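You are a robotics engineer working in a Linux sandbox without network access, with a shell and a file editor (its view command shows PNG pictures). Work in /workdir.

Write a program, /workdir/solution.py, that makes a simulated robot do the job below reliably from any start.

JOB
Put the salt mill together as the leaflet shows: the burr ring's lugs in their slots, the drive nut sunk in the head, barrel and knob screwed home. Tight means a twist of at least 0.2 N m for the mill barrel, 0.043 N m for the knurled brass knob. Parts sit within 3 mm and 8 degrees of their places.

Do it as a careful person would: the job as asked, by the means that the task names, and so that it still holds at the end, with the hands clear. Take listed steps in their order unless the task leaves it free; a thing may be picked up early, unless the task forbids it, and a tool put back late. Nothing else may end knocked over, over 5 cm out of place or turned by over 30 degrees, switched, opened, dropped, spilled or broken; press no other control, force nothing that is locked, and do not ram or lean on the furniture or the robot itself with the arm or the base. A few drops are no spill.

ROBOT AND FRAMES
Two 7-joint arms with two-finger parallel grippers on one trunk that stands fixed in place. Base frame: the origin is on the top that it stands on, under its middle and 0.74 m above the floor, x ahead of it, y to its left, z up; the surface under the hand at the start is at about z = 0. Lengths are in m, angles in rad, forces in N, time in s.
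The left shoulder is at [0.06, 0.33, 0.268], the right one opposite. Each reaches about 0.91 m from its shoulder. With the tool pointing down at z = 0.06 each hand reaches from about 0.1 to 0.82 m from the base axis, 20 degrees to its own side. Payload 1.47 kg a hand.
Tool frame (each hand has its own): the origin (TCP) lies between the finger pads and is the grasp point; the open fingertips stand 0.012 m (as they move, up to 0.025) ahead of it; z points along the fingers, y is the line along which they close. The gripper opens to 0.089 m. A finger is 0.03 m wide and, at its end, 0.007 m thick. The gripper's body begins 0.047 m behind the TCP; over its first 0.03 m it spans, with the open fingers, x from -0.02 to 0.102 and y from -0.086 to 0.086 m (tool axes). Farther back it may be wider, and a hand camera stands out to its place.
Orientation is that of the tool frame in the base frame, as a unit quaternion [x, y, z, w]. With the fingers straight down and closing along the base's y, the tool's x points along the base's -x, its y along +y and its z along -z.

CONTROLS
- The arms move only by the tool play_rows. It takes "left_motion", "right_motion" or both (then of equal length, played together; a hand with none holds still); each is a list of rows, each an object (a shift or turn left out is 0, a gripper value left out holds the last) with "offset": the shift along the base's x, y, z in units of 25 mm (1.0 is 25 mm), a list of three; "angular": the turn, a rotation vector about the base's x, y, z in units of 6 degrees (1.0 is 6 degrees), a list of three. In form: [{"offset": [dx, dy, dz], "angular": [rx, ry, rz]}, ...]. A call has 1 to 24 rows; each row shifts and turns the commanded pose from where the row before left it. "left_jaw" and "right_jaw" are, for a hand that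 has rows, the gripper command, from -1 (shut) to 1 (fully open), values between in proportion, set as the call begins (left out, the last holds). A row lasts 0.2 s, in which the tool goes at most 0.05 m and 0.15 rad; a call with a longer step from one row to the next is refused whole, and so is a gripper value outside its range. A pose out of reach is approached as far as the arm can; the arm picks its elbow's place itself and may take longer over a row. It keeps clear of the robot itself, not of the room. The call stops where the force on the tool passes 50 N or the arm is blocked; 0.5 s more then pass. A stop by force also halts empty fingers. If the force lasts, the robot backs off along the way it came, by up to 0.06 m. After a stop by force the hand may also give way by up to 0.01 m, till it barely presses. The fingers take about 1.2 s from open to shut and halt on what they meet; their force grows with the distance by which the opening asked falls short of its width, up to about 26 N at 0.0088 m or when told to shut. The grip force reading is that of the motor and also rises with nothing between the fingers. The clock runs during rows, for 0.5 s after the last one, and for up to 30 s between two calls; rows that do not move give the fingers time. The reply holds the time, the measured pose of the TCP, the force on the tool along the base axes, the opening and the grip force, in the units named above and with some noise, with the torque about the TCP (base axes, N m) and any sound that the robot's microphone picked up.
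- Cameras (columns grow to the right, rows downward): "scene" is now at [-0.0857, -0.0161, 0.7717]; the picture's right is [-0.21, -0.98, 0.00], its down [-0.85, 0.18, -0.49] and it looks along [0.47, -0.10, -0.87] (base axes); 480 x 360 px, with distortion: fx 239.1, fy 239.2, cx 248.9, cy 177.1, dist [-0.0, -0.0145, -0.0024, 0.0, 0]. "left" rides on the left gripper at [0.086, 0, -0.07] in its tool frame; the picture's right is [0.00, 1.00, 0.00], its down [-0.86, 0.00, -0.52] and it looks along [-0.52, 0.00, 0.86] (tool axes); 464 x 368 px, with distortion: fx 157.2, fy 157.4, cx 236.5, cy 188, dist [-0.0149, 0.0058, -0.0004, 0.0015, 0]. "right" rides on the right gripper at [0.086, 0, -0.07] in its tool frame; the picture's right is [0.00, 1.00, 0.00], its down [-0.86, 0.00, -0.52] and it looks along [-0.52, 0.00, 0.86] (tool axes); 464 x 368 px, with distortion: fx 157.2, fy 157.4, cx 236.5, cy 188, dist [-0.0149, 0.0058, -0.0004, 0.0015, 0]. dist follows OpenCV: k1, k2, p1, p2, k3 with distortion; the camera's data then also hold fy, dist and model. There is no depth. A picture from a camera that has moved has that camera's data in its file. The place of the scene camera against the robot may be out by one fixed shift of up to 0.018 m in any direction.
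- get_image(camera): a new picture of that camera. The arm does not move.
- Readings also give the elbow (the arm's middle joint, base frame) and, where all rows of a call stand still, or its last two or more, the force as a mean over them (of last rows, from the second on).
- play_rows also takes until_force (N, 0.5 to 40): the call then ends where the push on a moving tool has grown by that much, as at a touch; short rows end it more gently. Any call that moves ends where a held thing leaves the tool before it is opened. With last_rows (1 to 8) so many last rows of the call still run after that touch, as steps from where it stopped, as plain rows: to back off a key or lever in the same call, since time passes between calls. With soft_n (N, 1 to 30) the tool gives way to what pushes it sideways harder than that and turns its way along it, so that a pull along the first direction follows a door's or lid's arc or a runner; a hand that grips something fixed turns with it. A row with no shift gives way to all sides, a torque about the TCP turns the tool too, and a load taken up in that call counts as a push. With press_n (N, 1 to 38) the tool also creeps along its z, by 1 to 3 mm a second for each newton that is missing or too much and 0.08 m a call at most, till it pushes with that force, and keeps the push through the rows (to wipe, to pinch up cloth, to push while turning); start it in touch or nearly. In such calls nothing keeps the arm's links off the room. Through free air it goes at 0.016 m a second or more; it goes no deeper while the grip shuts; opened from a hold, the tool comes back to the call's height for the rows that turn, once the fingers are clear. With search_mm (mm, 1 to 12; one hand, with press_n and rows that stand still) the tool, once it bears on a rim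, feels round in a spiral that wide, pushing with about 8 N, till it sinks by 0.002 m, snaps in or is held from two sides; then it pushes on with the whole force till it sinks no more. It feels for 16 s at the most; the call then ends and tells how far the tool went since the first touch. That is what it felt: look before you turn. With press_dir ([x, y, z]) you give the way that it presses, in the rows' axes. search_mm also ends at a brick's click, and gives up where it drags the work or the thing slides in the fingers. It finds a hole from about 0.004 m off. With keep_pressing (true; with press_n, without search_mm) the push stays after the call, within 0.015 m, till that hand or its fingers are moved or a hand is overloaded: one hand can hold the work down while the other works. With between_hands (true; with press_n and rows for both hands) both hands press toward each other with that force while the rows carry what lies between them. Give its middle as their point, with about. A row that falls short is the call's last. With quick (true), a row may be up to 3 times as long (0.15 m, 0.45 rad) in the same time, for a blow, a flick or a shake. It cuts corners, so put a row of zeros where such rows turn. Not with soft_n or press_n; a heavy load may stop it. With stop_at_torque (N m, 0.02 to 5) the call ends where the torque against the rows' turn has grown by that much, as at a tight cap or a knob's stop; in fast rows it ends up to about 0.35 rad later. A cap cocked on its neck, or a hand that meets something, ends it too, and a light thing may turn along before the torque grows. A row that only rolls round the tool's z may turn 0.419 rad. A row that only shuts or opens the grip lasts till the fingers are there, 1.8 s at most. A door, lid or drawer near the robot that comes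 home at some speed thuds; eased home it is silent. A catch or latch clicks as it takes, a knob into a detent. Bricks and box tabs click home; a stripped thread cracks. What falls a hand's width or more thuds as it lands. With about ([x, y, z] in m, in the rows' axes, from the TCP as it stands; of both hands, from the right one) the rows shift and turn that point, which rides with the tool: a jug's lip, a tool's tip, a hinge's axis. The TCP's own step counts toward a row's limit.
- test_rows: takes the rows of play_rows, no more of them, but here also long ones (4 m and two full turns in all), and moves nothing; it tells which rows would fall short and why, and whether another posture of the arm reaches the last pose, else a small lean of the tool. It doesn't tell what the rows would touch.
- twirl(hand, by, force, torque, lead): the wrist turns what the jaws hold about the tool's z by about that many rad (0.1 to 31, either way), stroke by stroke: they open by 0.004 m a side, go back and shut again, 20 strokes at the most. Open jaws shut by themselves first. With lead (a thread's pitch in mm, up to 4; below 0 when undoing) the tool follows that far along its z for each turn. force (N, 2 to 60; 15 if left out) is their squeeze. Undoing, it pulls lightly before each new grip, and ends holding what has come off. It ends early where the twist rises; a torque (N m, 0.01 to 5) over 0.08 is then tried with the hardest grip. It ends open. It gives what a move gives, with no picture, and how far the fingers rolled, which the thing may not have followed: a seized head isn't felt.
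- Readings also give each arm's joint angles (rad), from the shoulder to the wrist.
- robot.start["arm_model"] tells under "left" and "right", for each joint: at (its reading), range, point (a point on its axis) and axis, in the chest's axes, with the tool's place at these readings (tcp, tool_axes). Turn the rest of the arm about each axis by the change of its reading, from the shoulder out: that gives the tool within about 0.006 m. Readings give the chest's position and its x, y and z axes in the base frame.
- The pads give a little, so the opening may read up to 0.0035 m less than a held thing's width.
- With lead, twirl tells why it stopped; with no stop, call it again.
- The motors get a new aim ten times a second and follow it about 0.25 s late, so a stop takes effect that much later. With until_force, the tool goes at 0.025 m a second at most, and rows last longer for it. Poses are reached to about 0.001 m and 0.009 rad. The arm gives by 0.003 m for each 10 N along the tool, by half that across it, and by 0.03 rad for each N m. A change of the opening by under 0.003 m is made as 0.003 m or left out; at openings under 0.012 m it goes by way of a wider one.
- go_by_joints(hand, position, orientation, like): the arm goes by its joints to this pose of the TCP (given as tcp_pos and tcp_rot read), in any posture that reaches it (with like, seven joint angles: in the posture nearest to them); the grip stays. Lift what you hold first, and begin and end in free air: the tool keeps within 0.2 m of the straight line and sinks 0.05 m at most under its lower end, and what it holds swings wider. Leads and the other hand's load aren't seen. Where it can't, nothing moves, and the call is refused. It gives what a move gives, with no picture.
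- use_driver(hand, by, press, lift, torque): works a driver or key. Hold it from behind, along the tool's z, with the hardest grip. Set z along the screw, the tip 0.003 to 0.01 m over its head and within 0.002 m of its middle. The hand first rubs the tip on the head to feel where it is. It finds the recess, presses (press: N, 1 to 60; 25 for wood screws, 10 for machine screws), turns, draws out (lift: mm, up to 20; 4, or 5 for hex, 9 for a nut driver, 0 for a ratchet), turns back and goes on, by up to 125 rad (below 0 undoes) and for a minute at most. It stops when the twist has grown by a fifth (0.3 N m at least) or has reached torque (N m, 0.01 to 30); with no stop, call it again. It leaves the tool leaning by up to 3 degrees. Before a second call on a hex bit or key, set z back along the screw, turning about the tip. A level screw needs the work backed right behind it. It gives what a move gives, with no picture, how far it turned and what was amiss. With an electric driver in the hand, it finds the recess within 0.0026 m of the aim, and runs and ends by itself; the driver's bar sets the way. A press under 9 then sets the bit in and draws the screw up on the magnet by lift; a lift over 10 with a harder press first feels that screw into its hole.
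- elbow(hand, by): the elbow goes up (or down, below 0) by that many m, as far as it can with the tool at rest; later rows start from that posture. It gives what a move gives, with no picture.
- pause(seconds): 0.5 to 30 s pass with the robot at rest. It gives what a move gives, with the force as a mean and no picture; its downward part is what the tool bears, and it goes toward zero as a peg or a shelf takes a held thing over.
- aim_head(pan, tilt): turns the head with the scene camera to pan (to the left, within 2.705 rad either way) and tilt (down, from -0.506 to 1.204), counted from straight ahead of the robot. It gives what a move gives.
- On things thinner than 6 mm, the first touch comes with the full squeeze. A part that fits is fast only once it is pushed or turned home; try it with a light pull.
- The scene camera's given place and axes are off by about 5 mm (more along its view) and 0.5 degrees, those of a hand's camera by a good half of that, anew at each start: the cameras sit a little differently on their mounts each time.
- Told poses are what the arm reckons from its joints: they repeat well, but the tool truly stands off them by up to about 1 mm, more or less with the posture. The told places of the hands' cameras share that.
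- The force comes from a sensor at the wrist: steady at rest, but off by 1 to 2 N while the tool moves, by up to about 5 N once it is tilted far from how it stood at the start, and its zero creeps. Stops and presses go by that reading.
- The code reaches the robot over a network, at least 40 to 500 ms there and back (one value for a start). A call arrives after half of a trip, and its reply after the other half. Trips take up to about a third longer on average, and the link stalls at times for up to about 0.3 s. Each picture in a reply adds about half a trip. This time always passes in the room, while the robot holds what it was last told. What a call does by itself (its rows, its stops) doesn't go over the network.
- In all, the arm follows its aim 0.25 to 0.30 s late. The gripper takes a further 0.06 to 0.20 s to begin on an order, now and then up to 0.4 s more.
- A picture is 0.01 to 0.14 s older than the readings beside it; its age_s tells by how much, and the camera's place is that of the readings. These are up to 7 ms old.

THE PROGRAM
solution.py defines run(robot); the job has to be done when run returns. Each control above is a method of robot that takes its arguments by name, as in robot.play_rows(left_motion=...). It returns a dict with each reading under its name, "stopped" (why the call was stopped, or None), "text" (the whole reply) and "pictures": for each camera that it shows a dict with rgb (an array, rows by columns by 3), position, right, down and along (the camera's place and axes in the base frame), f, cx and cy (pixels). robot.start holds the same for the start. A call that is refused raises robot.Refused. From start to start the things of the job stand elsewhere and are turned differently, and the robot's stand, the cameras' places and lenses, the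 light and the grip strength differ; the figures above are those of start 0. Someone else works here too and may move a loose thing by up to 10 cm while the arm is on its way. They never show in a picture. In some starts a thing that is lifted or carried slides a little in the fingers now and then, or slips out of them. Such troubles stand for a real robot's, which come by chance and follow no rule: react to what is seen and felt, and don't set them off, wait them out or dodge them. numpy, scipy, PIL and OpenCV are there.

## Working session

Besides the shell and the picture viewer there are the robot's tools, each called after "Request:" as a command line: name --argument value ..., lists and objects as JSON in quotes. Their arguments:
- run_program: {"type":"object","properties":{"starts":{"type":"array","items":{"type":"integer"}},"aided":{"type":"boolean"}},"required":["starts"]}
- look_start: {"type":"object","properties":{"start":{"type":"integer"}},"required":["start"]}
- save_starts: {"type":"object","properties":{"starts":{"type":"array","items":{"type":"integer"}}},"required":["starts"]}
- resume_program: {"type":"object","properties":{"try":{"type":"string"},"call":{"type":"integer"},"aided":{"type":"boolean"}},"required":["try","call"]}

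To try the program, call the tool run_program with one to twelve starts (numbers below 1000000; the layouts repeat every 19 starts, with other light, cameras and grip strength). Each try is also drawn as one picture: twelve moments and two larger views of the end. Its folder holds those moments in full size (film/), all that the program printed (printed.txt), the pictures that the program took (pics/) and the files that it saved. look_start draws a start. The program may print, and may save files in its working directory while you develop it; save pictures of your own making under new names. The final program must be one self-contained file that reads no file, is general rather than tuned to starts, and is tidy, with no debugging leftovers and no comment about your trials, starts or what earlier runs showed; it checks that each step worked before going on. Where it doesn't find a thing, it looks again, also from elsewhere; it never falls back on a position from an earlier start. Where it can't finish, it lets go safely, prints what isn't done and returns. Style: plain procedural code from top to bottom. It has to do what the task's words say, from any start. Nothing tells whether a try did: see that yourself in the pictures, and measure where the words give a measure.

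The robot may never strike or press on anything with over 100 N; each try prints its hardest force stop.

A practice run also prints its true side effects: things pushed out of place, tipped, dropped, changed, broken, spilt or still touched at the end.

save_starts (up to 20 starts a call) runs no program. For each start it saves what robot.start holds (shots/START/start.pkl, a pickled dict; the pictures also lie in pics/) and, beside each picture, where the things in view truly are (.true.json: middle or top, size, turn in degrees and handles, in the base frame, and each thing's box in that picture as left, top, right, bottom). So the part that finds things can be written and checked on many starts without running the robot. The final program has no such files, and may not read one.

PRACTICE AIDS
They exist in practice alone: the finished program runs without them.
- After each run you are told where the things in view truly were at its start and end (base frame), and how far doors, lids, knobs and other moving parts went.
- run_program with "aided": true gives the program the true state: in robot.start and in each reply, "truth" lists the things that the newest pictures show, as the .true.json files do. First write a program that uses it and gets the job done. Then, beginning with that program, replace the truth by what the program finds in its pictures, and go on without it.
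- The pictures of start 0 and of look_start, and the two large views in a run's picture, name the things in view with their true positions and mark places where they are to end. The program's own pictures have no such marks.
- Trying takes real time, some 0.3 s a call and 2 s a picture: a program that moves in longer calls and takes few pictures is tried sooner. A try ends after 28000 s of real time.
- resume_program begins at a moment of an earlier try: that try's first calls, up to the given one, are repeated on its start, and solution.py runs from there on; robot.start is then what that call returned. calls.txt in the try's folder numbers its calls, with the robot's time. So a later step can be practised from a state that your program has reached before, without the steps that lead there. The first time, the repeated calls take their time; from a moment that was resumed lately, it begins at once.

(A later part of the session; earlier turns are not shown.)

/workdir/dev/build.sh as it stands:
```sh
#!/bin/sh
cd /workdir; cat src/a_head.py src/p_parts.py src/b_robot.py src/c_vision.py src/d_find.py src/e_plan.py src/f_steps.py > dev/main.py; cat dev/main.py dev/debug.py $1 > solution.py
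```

```bash
cd /workdir; ls; ls src dev; wc -l solution.py src/*; cat dev/final.sh
```

```text
dev
pics
runs
shots
solution.py
src
start0
dev:
H
S21.pkl
S22.pkl
S25.pkl
S28.pkl
base0.py
base1.py
build.sh
cam.py
data.py
debug.py
ed.py
final.sh
kin.py
layouts.py
layouts.txt
leaf.py
m.sh
main.py
md.py
mock.py
mounts.pkl
off.py
plan_test.py
sets.pkl
sets.py
sheet.py
slides.py
sol022.py
survey_run.py
t1.py
t2.py
t3.py
t4.py
t5.py
t6.py
t7.py
t8.py
t9.py
v1.py
v2.py
v3.py
v4.py
x17.py
x20.py
x21.py

src:
a_head.py
b_robot.py
c_vision.py
d_find.py
e_plan.py
f_steps.py
p_parts.py
  1443 solution.py
    66 src/a_head.py
   117 src/b_robot.py
   171 src/c_vision.py
   215 src/d_find.py
   184 src/e_plan.py
   632 src/f_steps.py
    70 src/p_parts.py
  2898 total
#!/bin/sh
cd /workdir; sh dev/build.sh; grep -v "^ *dbg(" dev/main.py > solution.py; python - <<'PY'
import ast,re,builtins
s=open('/workdir/solution.py').read(); t=ast.parse(s)
names=[n.id for n in ast.walk(t) if isinstance(n,ast.Name) and isinstance(n.ctx,ast.Load)]
top=[n.name for n in t.body if isinstance(n,ast.FunctionDef)]+[x.id for n in t.body if isinstance(n,ast.Assign) for g in n.targets for x in ast.walk(g) if isinstance(x,ast.Name)]
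print('unused top',[n for n in top if n not in names])
for f in t.body:
    if isinstance(f,ast.FunctionDef):
        st={n.id for n in ast.walk(f) if isinstance(n,ast.Name) and isinstance(n.ctx,ast.Store)}|{a.arg for a in ast.walk(f) if isinstance(a,ast.arg)}|{n.name for n in ast.walk(f) if isinstance(n,(ast.FunctionDef,ast.ExceptHandler)) and n is not f and n.name}
        ld={n.id for n in ast.walk(f) if isinstance(n,ast.Name) and isinstance(n.ctx,ast.Load)}
        if st-ld-{'_'}: print('unused in',f.name,st-ld-{'_'})
        if st&set(top): print('shadows in',f.name,st&set(top))
        u=ld-st-set(top)-set(dir(builtins))-{'np','cv2','ndimage','optimize','Rotation'}
        if u: print('undefined in',f.name,u)
print(len(s.split('\n')),'lines, longest',max(map(len,s.split('\n'))))
PY
```

```bash
cd /workdir; cat src/f_steps*
```

```text
# ---------------------------------------------------------------- looking

# Places of the right hand's camera (x, y, z) and the tool's yaw for an overview of the table.
STATIONS = [(0.36, -0.30, 0.26, 90), (0.36, -0.53, 0.26, 240), (0.20, -0.54, 0.26, 60), (0.56, -0.56, 0.35, 180),
            (0.56, -0.33, 0.35, 180), (0.56, -0.10, 0.35, 180), (0.56, 0.15, 0.35, 200), (0.36, 0.17, 0.27, 270),
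            (0.36, -0.07, 0.26, 0), (0.19, 0.06, 0.26, 290), (0.17, -0.13, 0.26, 30), (0.23, -0.30, 0.26, 330)]


def overview(least_height):
    views = []
    rise('right', 0.26)
    set_jaws(0.089)
    for x, y, z, yaw in STATIONS:
        R = tool(yaw, -15)
        p = np.array([x, y, max(z, least_height)]) - R @ CAMERA
        try:
            swing('right', p, R, inverse('right', p, R))
        except S['robot'].Refused:
            continue
        views.append(take_view())
    return views


def note(name, found):
    S['at'].pop(name, None)
    if found:
        S['at'][name] = found
        if name == 'spindle' and name not in S['fallen'] and found[0][2] > SADDLES:
            S['at'].update(plate=found, saddles=found)
    return bool(found)


def survey():
    """Looks the table over, calibrates the camera on the parts, and maps what else stands there."""
    views = overview(0)
    S['wood'] = table_colour(views)
    for name in ('head', 'barrel', 'foot', 'band', 'ring', 'bush', 'knob'):
        note(name, recognise(views, name, 1, ways=[(0, 0)]))
    places = {name: base for name, (base, _) in S['at'].items()}
    for reach in (0.012, 0.003):
        places = calibrate(views, places, reach)
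    S['at'] = {}
    for name in LOOK:
        note(name, recognise(views, name, 3))
    missing = [name for name in LOOK if name not in S['at']]
    higher = overview(0.35) if missing else []
    for name in missing:
        note(name, recognise(higher, name, 3))
    S['heights'], S['first views'], S['first places'] = height_map(views), views, covered(S['at'], 0.01)
    update_map()


def look_down(point, yaw=None):
    """A view from as straight over a point as the right hand can get."""
    way = at_height(point - stand(), 0)
    yaw, choosy = (heading(way) + 180, 1) if yaw is None else (yaw, 3)
    options = []
    for distance, farthest in ((0.13, 0.74), (0.17, 0.7), (0.23, 0.66), (0.3, 0.6)):
        eye = point - way * max(0, 1 - farthest / norm(way)) + distance * UP
        options += [(eye - tool(yaw + a) @ CAMERA, tool(yaw + a), -choosy * abs(a) / 60 - 25 * distance)
                    for a in range(-180, 180, 30)]
    approach('right', ranked('right', options, opening(), ()))
    return take_view()


def look_round(point):
    """Slanting views of a point from four sides."""
    rise('right', 0.2)
    set_jaws(0.075)
    yaws = heading(point - stand()) + np.array([45, 135, 225, 315])
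    return [look_down(point - about_z(yaw) @ [0.08, 0, 0], yaw) for yaw in yaws]


def middle_of(name):
    """The middle of a part's bulk."""
    base, axes = S['at'][name]
    return base + axes[:, 2] * (0.025 if name == 'spindle' else HEIGHT[name] / 2)


def upright(name):
    return S['at'][name][1][2, 2] > 0.99


def as_laid_out(name):
    return upright(name) or name == 'spindle' and S['at'][name][0][2] > SADDLES


def look_closely(name):
    """Takes a loose part's exact pose from straight above, and from all sides if it may have fallen over."""
    for _ in range(3):
        spot = at_height(middle_of(name), posts(name)[0, 3])
        views = [look_down(spot)]
        if (name in S['fallen'] or not as_laid_out(name)
                or name == 'spring' and fit(views, name, *S['at'][name], 0.008)[1] < 0.45):
            views += look_round(spot)
        if not note(name, recognise(views, name, len(views), 'at its place')):
            return False
        if norm((middle_of(name) - spot)[:2]) < 0.015 and (len(views) > 1 or as_laid_out(name)):
            if name in MARKS and upright(name):
                S['at'][name] = S['at'][name][0], fit_turn(views[0], name, S['at'][name][0])
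            return True
    return False


def search_table(name, where):
    """Looks the whole table over for a part, and notes anew where the other loose parts are."""
    views = overview(0.38 if where == 'anywhere' else 0.35)
    gone = [part for part in LOOK if part in S['at'] and not note(part, recognise(views, part, 3, 'at its place'))]
    S['fallen'].update([name] + gone)
    found = note(name, recognise(views, name, 3, where))
    for part in gone:
        note(part, recognise(views, part, 3))
    update_map()
    return found


def search_mill(name):
    """Looks whether a part has come to rest on the mill."""
    measure_mill()
    spot = seat(name) + 0.01 * UP
    views = [look_down(spot + HEIGHT[name] * UP)] + look_round(spot + HEIGHT[name] * UP)
    for reach, ways in ((0.011, (UP, 0 * UP)), (0.003, LEVEL), (0.003, (UP, 0 * UP))):
        spot, support = fit(views, name, spot, np.eye(3), reach, ways)
    dbg('onmill', name, spot, support)
    return note(name, support > 0.22 and (spot, fit_turn(views[0], name, spot) if name in MARKS else np.eye(3)))


def locate(name):
    if not (name in S['at'] and look_closely(name)
            or search_table(name, 'on the free table') and look_closely(name)
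            or S['done'] and search_mill(name)
            or search_table(name, 'anywhere') and look_closely(name)):
        raise LookupError('the %s is nowhere to be seen' % name)


def measure_mill():
    """Finds the mill's axis from straight above, by the last wide part that was put on."""
    name = [part for part in S['done'] if part in ('foot', 'barrel', 'band', 'head')][-1]
    for _ in range(3):
        spot, slots = S['at']['mill']
        view = look_down(at_height(spot, SEAT[name] + HEIGHT[name]))
        seen = recognise([view], name, 1, 'at its place')
        found = seen or recognise(overview(0.38), name, 3)
        if not found:
            break
        S['at']['mill'] = at_height(found[0], 0), find_slots(view, found[0]) if seen and name == 'foot' else slots
        dbg('mill', name, view)
        if seen and norm(S['at']['mill'][0] - spot) < 0.01:
            return
    raise LookupError('the mill is not seen standing')


# ---------------------------------------------------------------- taking and putting down

def grasps(hand, name, grip, tilts, yaws):
    """The usable poses for gripping a loose part; the tilts come in the order in which they are wanted."""
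    (base, axes), (width, height) = S['at'][name], grip
    if yaws is None and abs(axes[2, 2]) > 0.99:
        yaws = heading(axes[:, 0]) + (np.arange(30, 360, 60) if name == 'nut' else np.arange(0, 360, 15))
    point, end = base + height * axes[:, 2], finger_end(width)
    skip = [name, upright(name) and on_mill(name) and 'mill', base[2] - lowest_point(name, axes) > 0.012 and 'saddles']
    for floor in (0, PLATE):
        options = []
        for tilt, side in zip(tilts, np.sign(tilts)):
            for yaw in [heading(axes[:, 2]) + 180 * (tilt > 0)] if yaws is None else yaws:
                R = tool(yaw, tilt)
                p = point - R @ ([0.008 * side, 0, end] if upright(name) else [0, 0, end - 0.008])
                corner, back = p + R @ [0.015 * side, 0, end], R[:, 0] if abs(tilt) > 25 else UP
                p += back * max(floor + MM - corner[2], 0) / back[2]
                askew = abs(np.sin(2 * np.radians(yaw - heading(axes[:, 2])))) * norm(axes[:2, 2])
                if name != 'spindle' or abs(R[:, 2] @ axes[:, 2]) < np.cos(np.radians(SLANT - 8)):
                    options.append((p, R, -0.6 * tilts.index(tilt) - askew))
        usable = ranked(hand, options, width + 0.016, skip + [floor and 'plate'])
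        if usable or point[2] < PLATE + MM:
            break
    return usable


def on_mill(name):
    return 'mill' in S['at'] and norm((S['at'][name][0] - S['at']['mill'][0])[:2]) < RADIUS['foot']


def propped(name):
    """Whether a fallen part lies so close to something that it may be leaning on it."""
    balls = np.array([(x, y, MM, radius) for x, y, radius, _ in posts(name)])
    return name in S['fallen'] and not on_mill(name) and room(balls, [name]).min() < -0.002


def lower_round(hand, name, p):
    """Lowers the open fingers round a part."""
    if p is None:
        raise RuntimeError('the %s hand cannot get at the %s' % (hand, name))
    if move_to(p, hand, 0.005, until_force=5) and pose(hand)[0][2] > p[2] + 0.002:
        raise RuntimeError('the fingers met something on their way to the %s' % name)


def shut_on(hand, name, least, most):
    set_jaws(0, hand)
    if not max(least - 0.004, EMPTY) < opening(hand) < most + 0.004:
        raise RuntimeError('the grip on the %s failed' % name)


def take(hand, name, tilts, yaws=None, anyhow=False):
    """Grips a loose part and lifts it clear. False if the hand gets to no grip with these tilts and yaws."""
    base, axes = S['at'][name]
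    width, height = (ANYHOW if anyhow else GRIP if upright(name) else BELLY)[name]
    usable = grasps(hand, name, (width, height), tilts, yaws)
    if not usable:
        return False
    park('right' if hand == 'left' else 'left')
    set_jaws(width + 0.016, hand)
    p = approach(hand, usable, 0.04)
    if p is None:
        return False
    view, allowed = take_view(hand), 0.008 if hand == 'left' or anyhow else 0.002
    here, nearby = (fit([view], name, base, axes, reach)[1] for reach in (allowed, 0.01))
    dbg('pre', name, view, here, nearby)
    if here < max(0.13, 0.75 * nearby):
        raise RuntimeError('the %s is no longer where it was' % name)
    lower_round(hand, name, p)
    shut_on(hand, name, 0 if anyhow else width, width if upright(name) else width + 0.008)
    p, R = pose(hand)
    gripped = S['at'].pop(name)[0] + height * axes[:, 2]
    if anyhow and name not in LONG:
        height, axes = lowest_point(name, axes) + height * axes[2, 2], np.eye(3)
    elif abs(axes[2, 2]) < 0.99:
        axes = about_z(wrapped(yaw_of(R) - heading(axes[:, 2]), 180)) @ axes
    S['held'][hand] = name, (gripped - height * axes[:, 2] - p) @ R * [1, 0, 1], R.T @ axes
    move_by(0.04 * UP, hand, 0.01)
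    return True


def load(hand='right'):
    """The pose of the part in the hand."""
    (p, R), (_, base, axes) = pose(hand), S['held'][hand]
    return p + R @ base, R @ axes


def settings(hand, spot, yaws=range(0, 360, 15), tilts=(-90, 90)):
    """Poses (p, R, merit) in which the hand holds its part on the spot: upright if this range of tilts
    nearly allows it, else lying so that the right hand can tip it up next."""
    name, base, axes = S['held'][hand]
    tilt = np.degrees(np.arctan2(-axes[0, 2], -axes[2, 2]))
    lying = abs(tilt - np.clip(tilt, *tilts)) > (35 if name in ('head', 'foot', 'band') else 18)
    lying = lying or name == 'spindle' and not spot[2]
    if lying:
        tilt -= np.sign(tilt) * HALF_WAY.get(name, 90)
    options = []
    for yaw in yaws:
        R = tool(yaw, np.clip(tilt, *tilts) if abs(tilt) > 1 else 0)
        tipping = spot + RADIUS[name] * UP + 0.02 * UP, tool(heading(R @ axes[:, 2]), -50), 0
        for merit, *_ in ranked('right', [tipping], opening(hand) + 0.016, ()) if lying else [[0]]:
            options.append((spot + lowest_point(name, R @ axes) * UP - R @ base, R, merit))
    return options


def let_go(hand='right'):
    S['held'][hand] = None
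    set_jaws(opening(hand) + 0.014, hand)
    move_by(0.04 * UP, hand, 0.015)


def put_down(hand):
    """Sets the part in the hand on a free spot: the spindle lying, any other as upright as it gets."""
    name = S['held'][hand][0]
    for tilts in (-55, 40), (-48, 35):
        for spot in free_spots(name):
            p = approach(hand, ranked(hand, settings(hand, spot, tilts=tilts), opening(hand) + 0.014, ()), 0.04)
            if p is not None:
                move_to(p - 0.003 * UP, hand, 0.0025, until_force=4)
                base, axes = load(hand)
                axes = about_z(heading(axes[:, 0])) if axes[2, 2] > 0.7 else axes
                S['at'][name] = at_height(base, lowest_point(name, axes)), axes
                if not upright(name):
                    S['fallen'].add(name)
                let_go(hand)
                return
    raise RuntimeError('there is no free spot for the %s' % name)


def fetch(name):
    """Moves a part to a free spot, if possible so as to right it. False if neither hand gets at it."""
    if upright(name):
        ways = [[(0, 20, -20, 35, -35, -50)]]
    else:
        turns = np.array([a for a in range(0, 360, 15) if name not in LONG or abs(wrapped(a, 180)) <= 30])
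        ways = [[(-52, -45, 38, -35, 28, -2, 2)],
                [(0, 20, -20, 35, -35, -50), heading(S['at'][name][1][:, 2]) + turns, True]]
    for way in ways:
        for hand in ('right', 'left'):
            taken = take(hand, name, *way)
            if taken:
                put_down(hand)
            park('left')
            if taken:
                return True
    return False


def ring_yaws():
    """The tool's yaws for gripping the ring from which its lugs can be brought to the foot's slots."""
    spot, slots = S['at']['mill']
    offset = heading(S['at']['ring'][1][:, 0]) - heading(slots[:, 0])
    turns = [tool(yaw, SLANT) for yaw in range(0, 360, 15)]
    usable = ranked('right', [(spot + 0.034 * UP - R @ [0.008, 0, 0.024], R, 0) for R in turns], 0.05, ['mill'])
    return [yaw_of(R) + offset + a for merit, _, R, _ in usable if merit > usable[0][0] - 1.5 for a in (0, 180)]


def take_for_mill(name):
    """Takes a part so that the right hand can put it straight onto the mill, if there is such a grip."""
    if upright(name):
        tilt = SLANT if name in ('spindle', 'spring', 'ring') else 0
        return not propped(name) and take('right', name, [tilt], ring_yaws() if name == 'ring' else None)
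    if name == 'spindle':
        lean = np.degrees(np.arccos(S['at'][name][1][2, 2]))
        return take('right', name, [tilt for tilt in (-38, -45, -28, -18, 15, 25, 35, -2) if lean - abs(tilt) < 79])
    return name == 'spring' and take('right', name, (-50, -45))


def neighbours(spot, name):
    """The other loose parts near a spot, first those that are most in the way."""
    gaps = {other: norm((middle_of(other) - spot)[:2]) - RADIUS[other] - posts(other)[0][3] / 2
            for other in LOOK if other in S['at'] and other not in (name, 'spindle')}
    return [other for other in sorted(gaps, key=gaps.get) if gaps[other] < 0.08]


def make_room(spot, name):
    for other in neighbours(spot, name):
        locate(other)
        if fetch(other):
            return
    raise RuntimeError('the hands cannot get at the %s' % name)


def pick_up(name):
    """Gets a part into the right hand, held the way its step needs. False if it has dropped into its seat."""
    for _ in range(7):
        locate(name)
        if name in DROP_FITS and upright(name) and norm(S['at'][name][0] - seat(name)) < 0.003:
            return note(name, None)
        if take_for_mill(name):
            return True
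        if not fetch(name):
            make_room(middle_of(name), name)
    raise RuntimeError('the %s cannot be gripped' % name)


# ---------------------------------------------------------------- the steps

def seat(name):
    return at_height(S['at']['mill'][0], SEAT[name])


def above_seat():
    return load()[0][2] - SEAT[S['held']['right'][0]]


def feel_down():
    """Lowers the part in the hand till it meets something, and tells how far it is above its seat."""
    move_by(-(above_seat() + 0.003) * UP, step=0.002, until_force=3)
    return above_seat()


def press(newtons):
    """Pushes down with this force and gives way to the side."""
    for _ in range(4):
        way = (force() - S['unloaded'] - newtons * UP) * [0.25, 0.25, 0.45] * MM
        if norm(way) < 1.2 * MM:
            break
        move_by(way * min(1, 0.008 / norm(way)), step=0.003)


def check_before_lowering(name):
    """Makes sure that the mill is still under the hand, and allows for a part that has slid down in the fingers."""
    view = take_view()
    base, axes = load()
    found, support = fit([view], name, base, axes, 0.008, (UP, pose()[1][:, 1] / 4))
    dbg('over', view, found - base, support)
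    if support > 0.38 and found[2] < base[2] - 0.002:
        S['held']['right'] = name, S['held']['right'][1] + (found - base)[2] * pose()[1][2], S['held']['right'][2]
    last = [part for part in S['done'] if part in ('foot', 'barrel', 'head')][-1]
    hidden = pose()[1][2, 0] > 0.5  # the hand is between the camera and the mill
    if not hidden and fit([view], last, seat(last), np.eye(3), 0.003)[1] < 0.22:
        raise RuntimeError('the mill is no longer where it was')
    if name in ('spring', 'ring') and fit([view], 'spindle', seat('spindle'), np.eye(3), 0.003)[1] < 0.2:
        S['fallen'].update(S['done'][1:])
        del S['done'][1:]
        raise RuntimeError('the spindle no longer stands')


def check_seated(name):
    """Makes sure that a part has stayed on the mill after the fingers have left it."""
    _, support = fit([take_view()], name, seat(name), np.eye(3), 0.008, (UP, pose()[1][:, 1] / 4))
    dbg('seated', name, _ - seat(name), support)
    if support < 0.18:
        raise RuntimeError('the %s has not stayed on the mill' % name)


def thread_on(name):
    """Carries the part in the hand over the mill and lowers it, feeling round if it sticks."""
    spot, slots = S['at']['mill']
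    yaws = range(0, 360, 15)
    if name == 'ring':
        yaws = yaw_of(pose()[1]) + heading(slots[:, 0]) - heading(load()[1][:, 0]) + np.array([0, 180])
    usable = ranked('right', settings('right', seat(name), yaws), opening() + 0.014, ['mill'])
    if approach('right', usable, max(post[3] for post in posts('mill')) + 0.015 - SEAT[name]) is None:
        put_down('right')
        make_room(spot, name)
        raise RuntimeError('there was no room round the mill')
    check_before_lowering(name)
    S['unloaded'] = force()
    centre = S['aim']['right'][0]
    spiral = [about_z(a) @ [r, 0, 0] for r, n in ((0, 1), (0.0013, 6), (0.0026, 10)) for a in np.arange(n) * 360 / n]
    if name in ('spindle', 'barrel'):  # if it has turned in the fingers, its lower end is far off along one line
        yaw = yaw_of(pose()[1])
        spiral[7:] = [about_z(yaw) @ [x, y, 0] for y in (0, 0.0013, -0.0013) for x in np.linspace(-0.009, 0.009, 16)]
    least, untried = feel_down(), list(spiral)
    while least > SLACK[name]:
        if not untried:
            raise RuntimeError('the %s sticks %.0f mm above its seat' % (name, least / MM))
        move_to(at_height(centre + untried.pop(0), S['aim']['right'][0][2] + 0.003), step=0.003)
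        height = feel_down()
        if height < least - 0.002:
            untried = list(spiral)
        least = min(least, height)


def stroke():
    """How far the wrist can still turn clockwise."""
    return np.degrees(2.3 - joints()[6])


def reach_for(name):
    """Brings the right hand's open fingers round a part that sits on top of its thread."""
    width, height = GRIP[name]
    p = seat(name) + (0.003 + height + finger_end(width)) * UP
    options = [(p, about_z(a) @ tool(yaw_of(pose()[1])), -abs(a) / 20) for a in range(-180, 180, 30)]
    set_jaws(width + 0.014)
    lower_round('right', name, approach('right', ranked('right', options, opening(), ['mill']), 0.05))


def regrip(name, lift=0.0):
    """Opens, turns the wrist back for a new clockwise stroke, and shuts again."""
    set_jaws(GRIP[name][0] + 0.011)
    twist(stroke() - FULL_STROKE, 22, -lift)
    S['unloaded'], S['idle'] = force(), S['now']['right_moment'][2]
    shut_on('right', name, GRIP[name][0], GRIP[name][0])


def rewind():
    """Lifts the part in the hand a little, turns it back for a full clockwise stroke, and sets it on again."""
    move_by(0.002 * UP)
    twist(stroke() - FULL_STROKE, 10)
    feel_down()


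def torque():
    return S['now']['right_moment'][2] - S['idle']


def set_foot():
    """Stands the foot where there is room to build on it."""
    for moves in range(7):
        locate('foot')
        here, best = spot_merits(np.array([S['at']['foot'][0], free_spots('foot')[0]]), 'foot')
        if upright('foot') and here > best - 0.02 * (1 + moves):
            S['at']['mill'] = S['at'].pop('foot')
            return
        if not fetch('foot'):
            make_room(middle_of('foot'), 'foot')
    raise RuntimeError('the foot cannot be set up')


def seat_ring():
    """Turns the ring to and fro on the foot's collar till its lugs sink into the slots."""
    for angle in (8, -16, 24, -32, 44, -56, 28):
        if above_seat() < 0.008:  # on the collar they would hold it twice as high
            return
        move_by(-0.0015 * UP)
        twist(angle, 2, centre=load()[0])
        feel_down()
    raise RuntimeError("the ring's lugs do not find their slots")


def screw_barrel():
    """Screws the barrel home. It is pressed down meanwhile, so that the foot grips the table."""
    reach_for('barrel')
    for _ in range(7):
        regrip('barrel', 0.0015)
        press(9)
        reached = 0
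        if twist(stroke() - 30, 10, 0.0015, stop_at_torque=0.12):
            press(20)
            twist(30, 2)
            reached = torque()
            dbg('torque', reached)
        press(0)
        if reached > BARREL_TORQUE:
            return
    raise RuntimeError('the barrel does not get tight')


def sink_nut():
    """Turns the nut under a light push till it drops onto the spindle's square and then into the head."""
    for _ in range(10):
        if above_seat() < 0.002:
            return
        if stroke() < 50:
            rewind()
        press(4)
        twist(50, 2)
        feel_down()
    raise RuntimeError('the nut does not sink into the head')


def start_knob():
    """Gives the knob a first turn, so that its thread holds it."""
    rewind()
    press(2)
    twist(stroke(), 10, 0.001)


def hold_head():
    """Grips the head from the side with the left hand."""
    park('right')
    spot = seat('head') + 0.013 * UP
    bearing = heading(spot - stand('left'))
    options = [(spot - 0.008 * tool(bearing + a, tilt)[:, 2], tool(bearing + a, tilt), tilt / 10 - abs(a) / 60)
               for a in range(-50, 51, 10) for tilt in (65, 75)]
    set_jaws(0.085, 'left')
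    lower_round('left', 'head', approach('left', ranked('left', options, 0.085, ['mill']), 0.08))
    shut_on('left', 'head', GRIP['head'][0], GRIP['head'][0])


def screw_knob():
    """Screws the knob home while the left hand holds the head, and with it the spindle."""
    hold_head()
    spot = seat('knob') + 0.004 * UP
    view = look_down(spot + HEIGHT['knob'] * UP, yaw_of(pose('left')[1]) + 180)
    found, support = fit([view], 'knob', spot, np.eye(3), 0.006)
    dbg('knob', found - spot, support)
    if support < 0.15:
        raise RuntimeError('the knob is not on top of the mill')
    S['at']['mill'] = at_height(found, 0), S['at']['mill'][1]
    reach_for('knob')
    for _ in range(18):
        regrip('knob')
        if twist(stroke() - 30, 4, stop_at_torque=0.04):
            for _ in range(15):
                twist(3, 2)
                dbg('torque', torque())
                if torque() > KNOB_TORQUE:
                    return
    raise RuntimeError('the knob does not get tight')


def do_step(step):
    if step == 'foot':
        set_foot()
        return
    measure_mill()
    if step in PROFILE:
        if not (S['held']['right'] or pick_up(step)):
            return
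        thread_on(step)
    if step == 'ring':
        seat_ring()
    elif step == 'screwing of the barrel':
        screw_barrel()
    elif step == 'nut':
        sink_nut()
    elif step == 'knob':
        start_knob()
    elif step == 'screwing of the knob':
        screw_knob()
    let_go()
    if step in PROFILE:
        check_seated(step)


def free_hands(keep=None):
    """Leaves both hands open and clear. What one still holds is put down, what it has lost counts as fallen."""
    for hand in ('right', 'left'):
        name = S['held'][hand] and S['held'][hand][0]
        if name:
            call('pause', seconds=1.5)
            if opening(hand) > (EMPTY if name == 'spindle' else BARE_ROD):
                if name != keep:
                    put_down(hand)
                continue
            S['held'][hand] = None
            S['fallen'].add(name)
        if norm(pose(hand)[0] - parking(hand)[0]) > 0.01:
            set_jaws(opening(hand) + 0.014, hand)
            rise(hand, pose(hand)[0][2] + 0.06)
        if hand == 'right' and norm(pose('left')[0] - parking('left')[0]) > 0.01:
            park('right')
    park('left')


def run(robot):
    S.update(robot=robot, now=robot.start, at={}, done=[], fallen=set(), held=dict.fromkeys(HANDS),
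             heights=np.zeros(MAP.shape[:2]), mount={hand: np.zeros(6) for hand in HANDS})
    S['arm'] = {hand: {key: np.array(value, float) for key, value in robot.start['arm_model'][hand].items()}
                for hand in HANDS}
    S['aim'] = {hand: pose(hand) for hand in HANDS}
    tries_left = {step: 10 if step in PROFILE else 3 for step in STEPS}
    try:
        park('left')
        survey()
        while S['done'] != STEPS and all(tries_left.values()):
            step = STEPS[len(S['done'])]
            try:
                do_step(step)
                S['done'].append(step)
            except (RuntimeError, robot.Refused) as trouble:
                print('%s: %s' % (step, trouble))
                dbg('trouble', str(trouble))
                tries_left[step] -= 1
                S['fallen'].add(step)
                free_hands('spindle' if tries_left[step] % 2 else None)
    except (LookupError, RuntimeError, robot.Refused) as trouble:
        print(trouble)
        dbg('fatal')
    try:
        free_hands()
        park('right')
    except (RuntimeError, robot.Refused) as trouble:
        print(trouble)
    print('The salt mill is assembled.' if S['done'] == STEPS else 'Not done: ' + ', '.join(STEPS[len(S['done']):]))
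```

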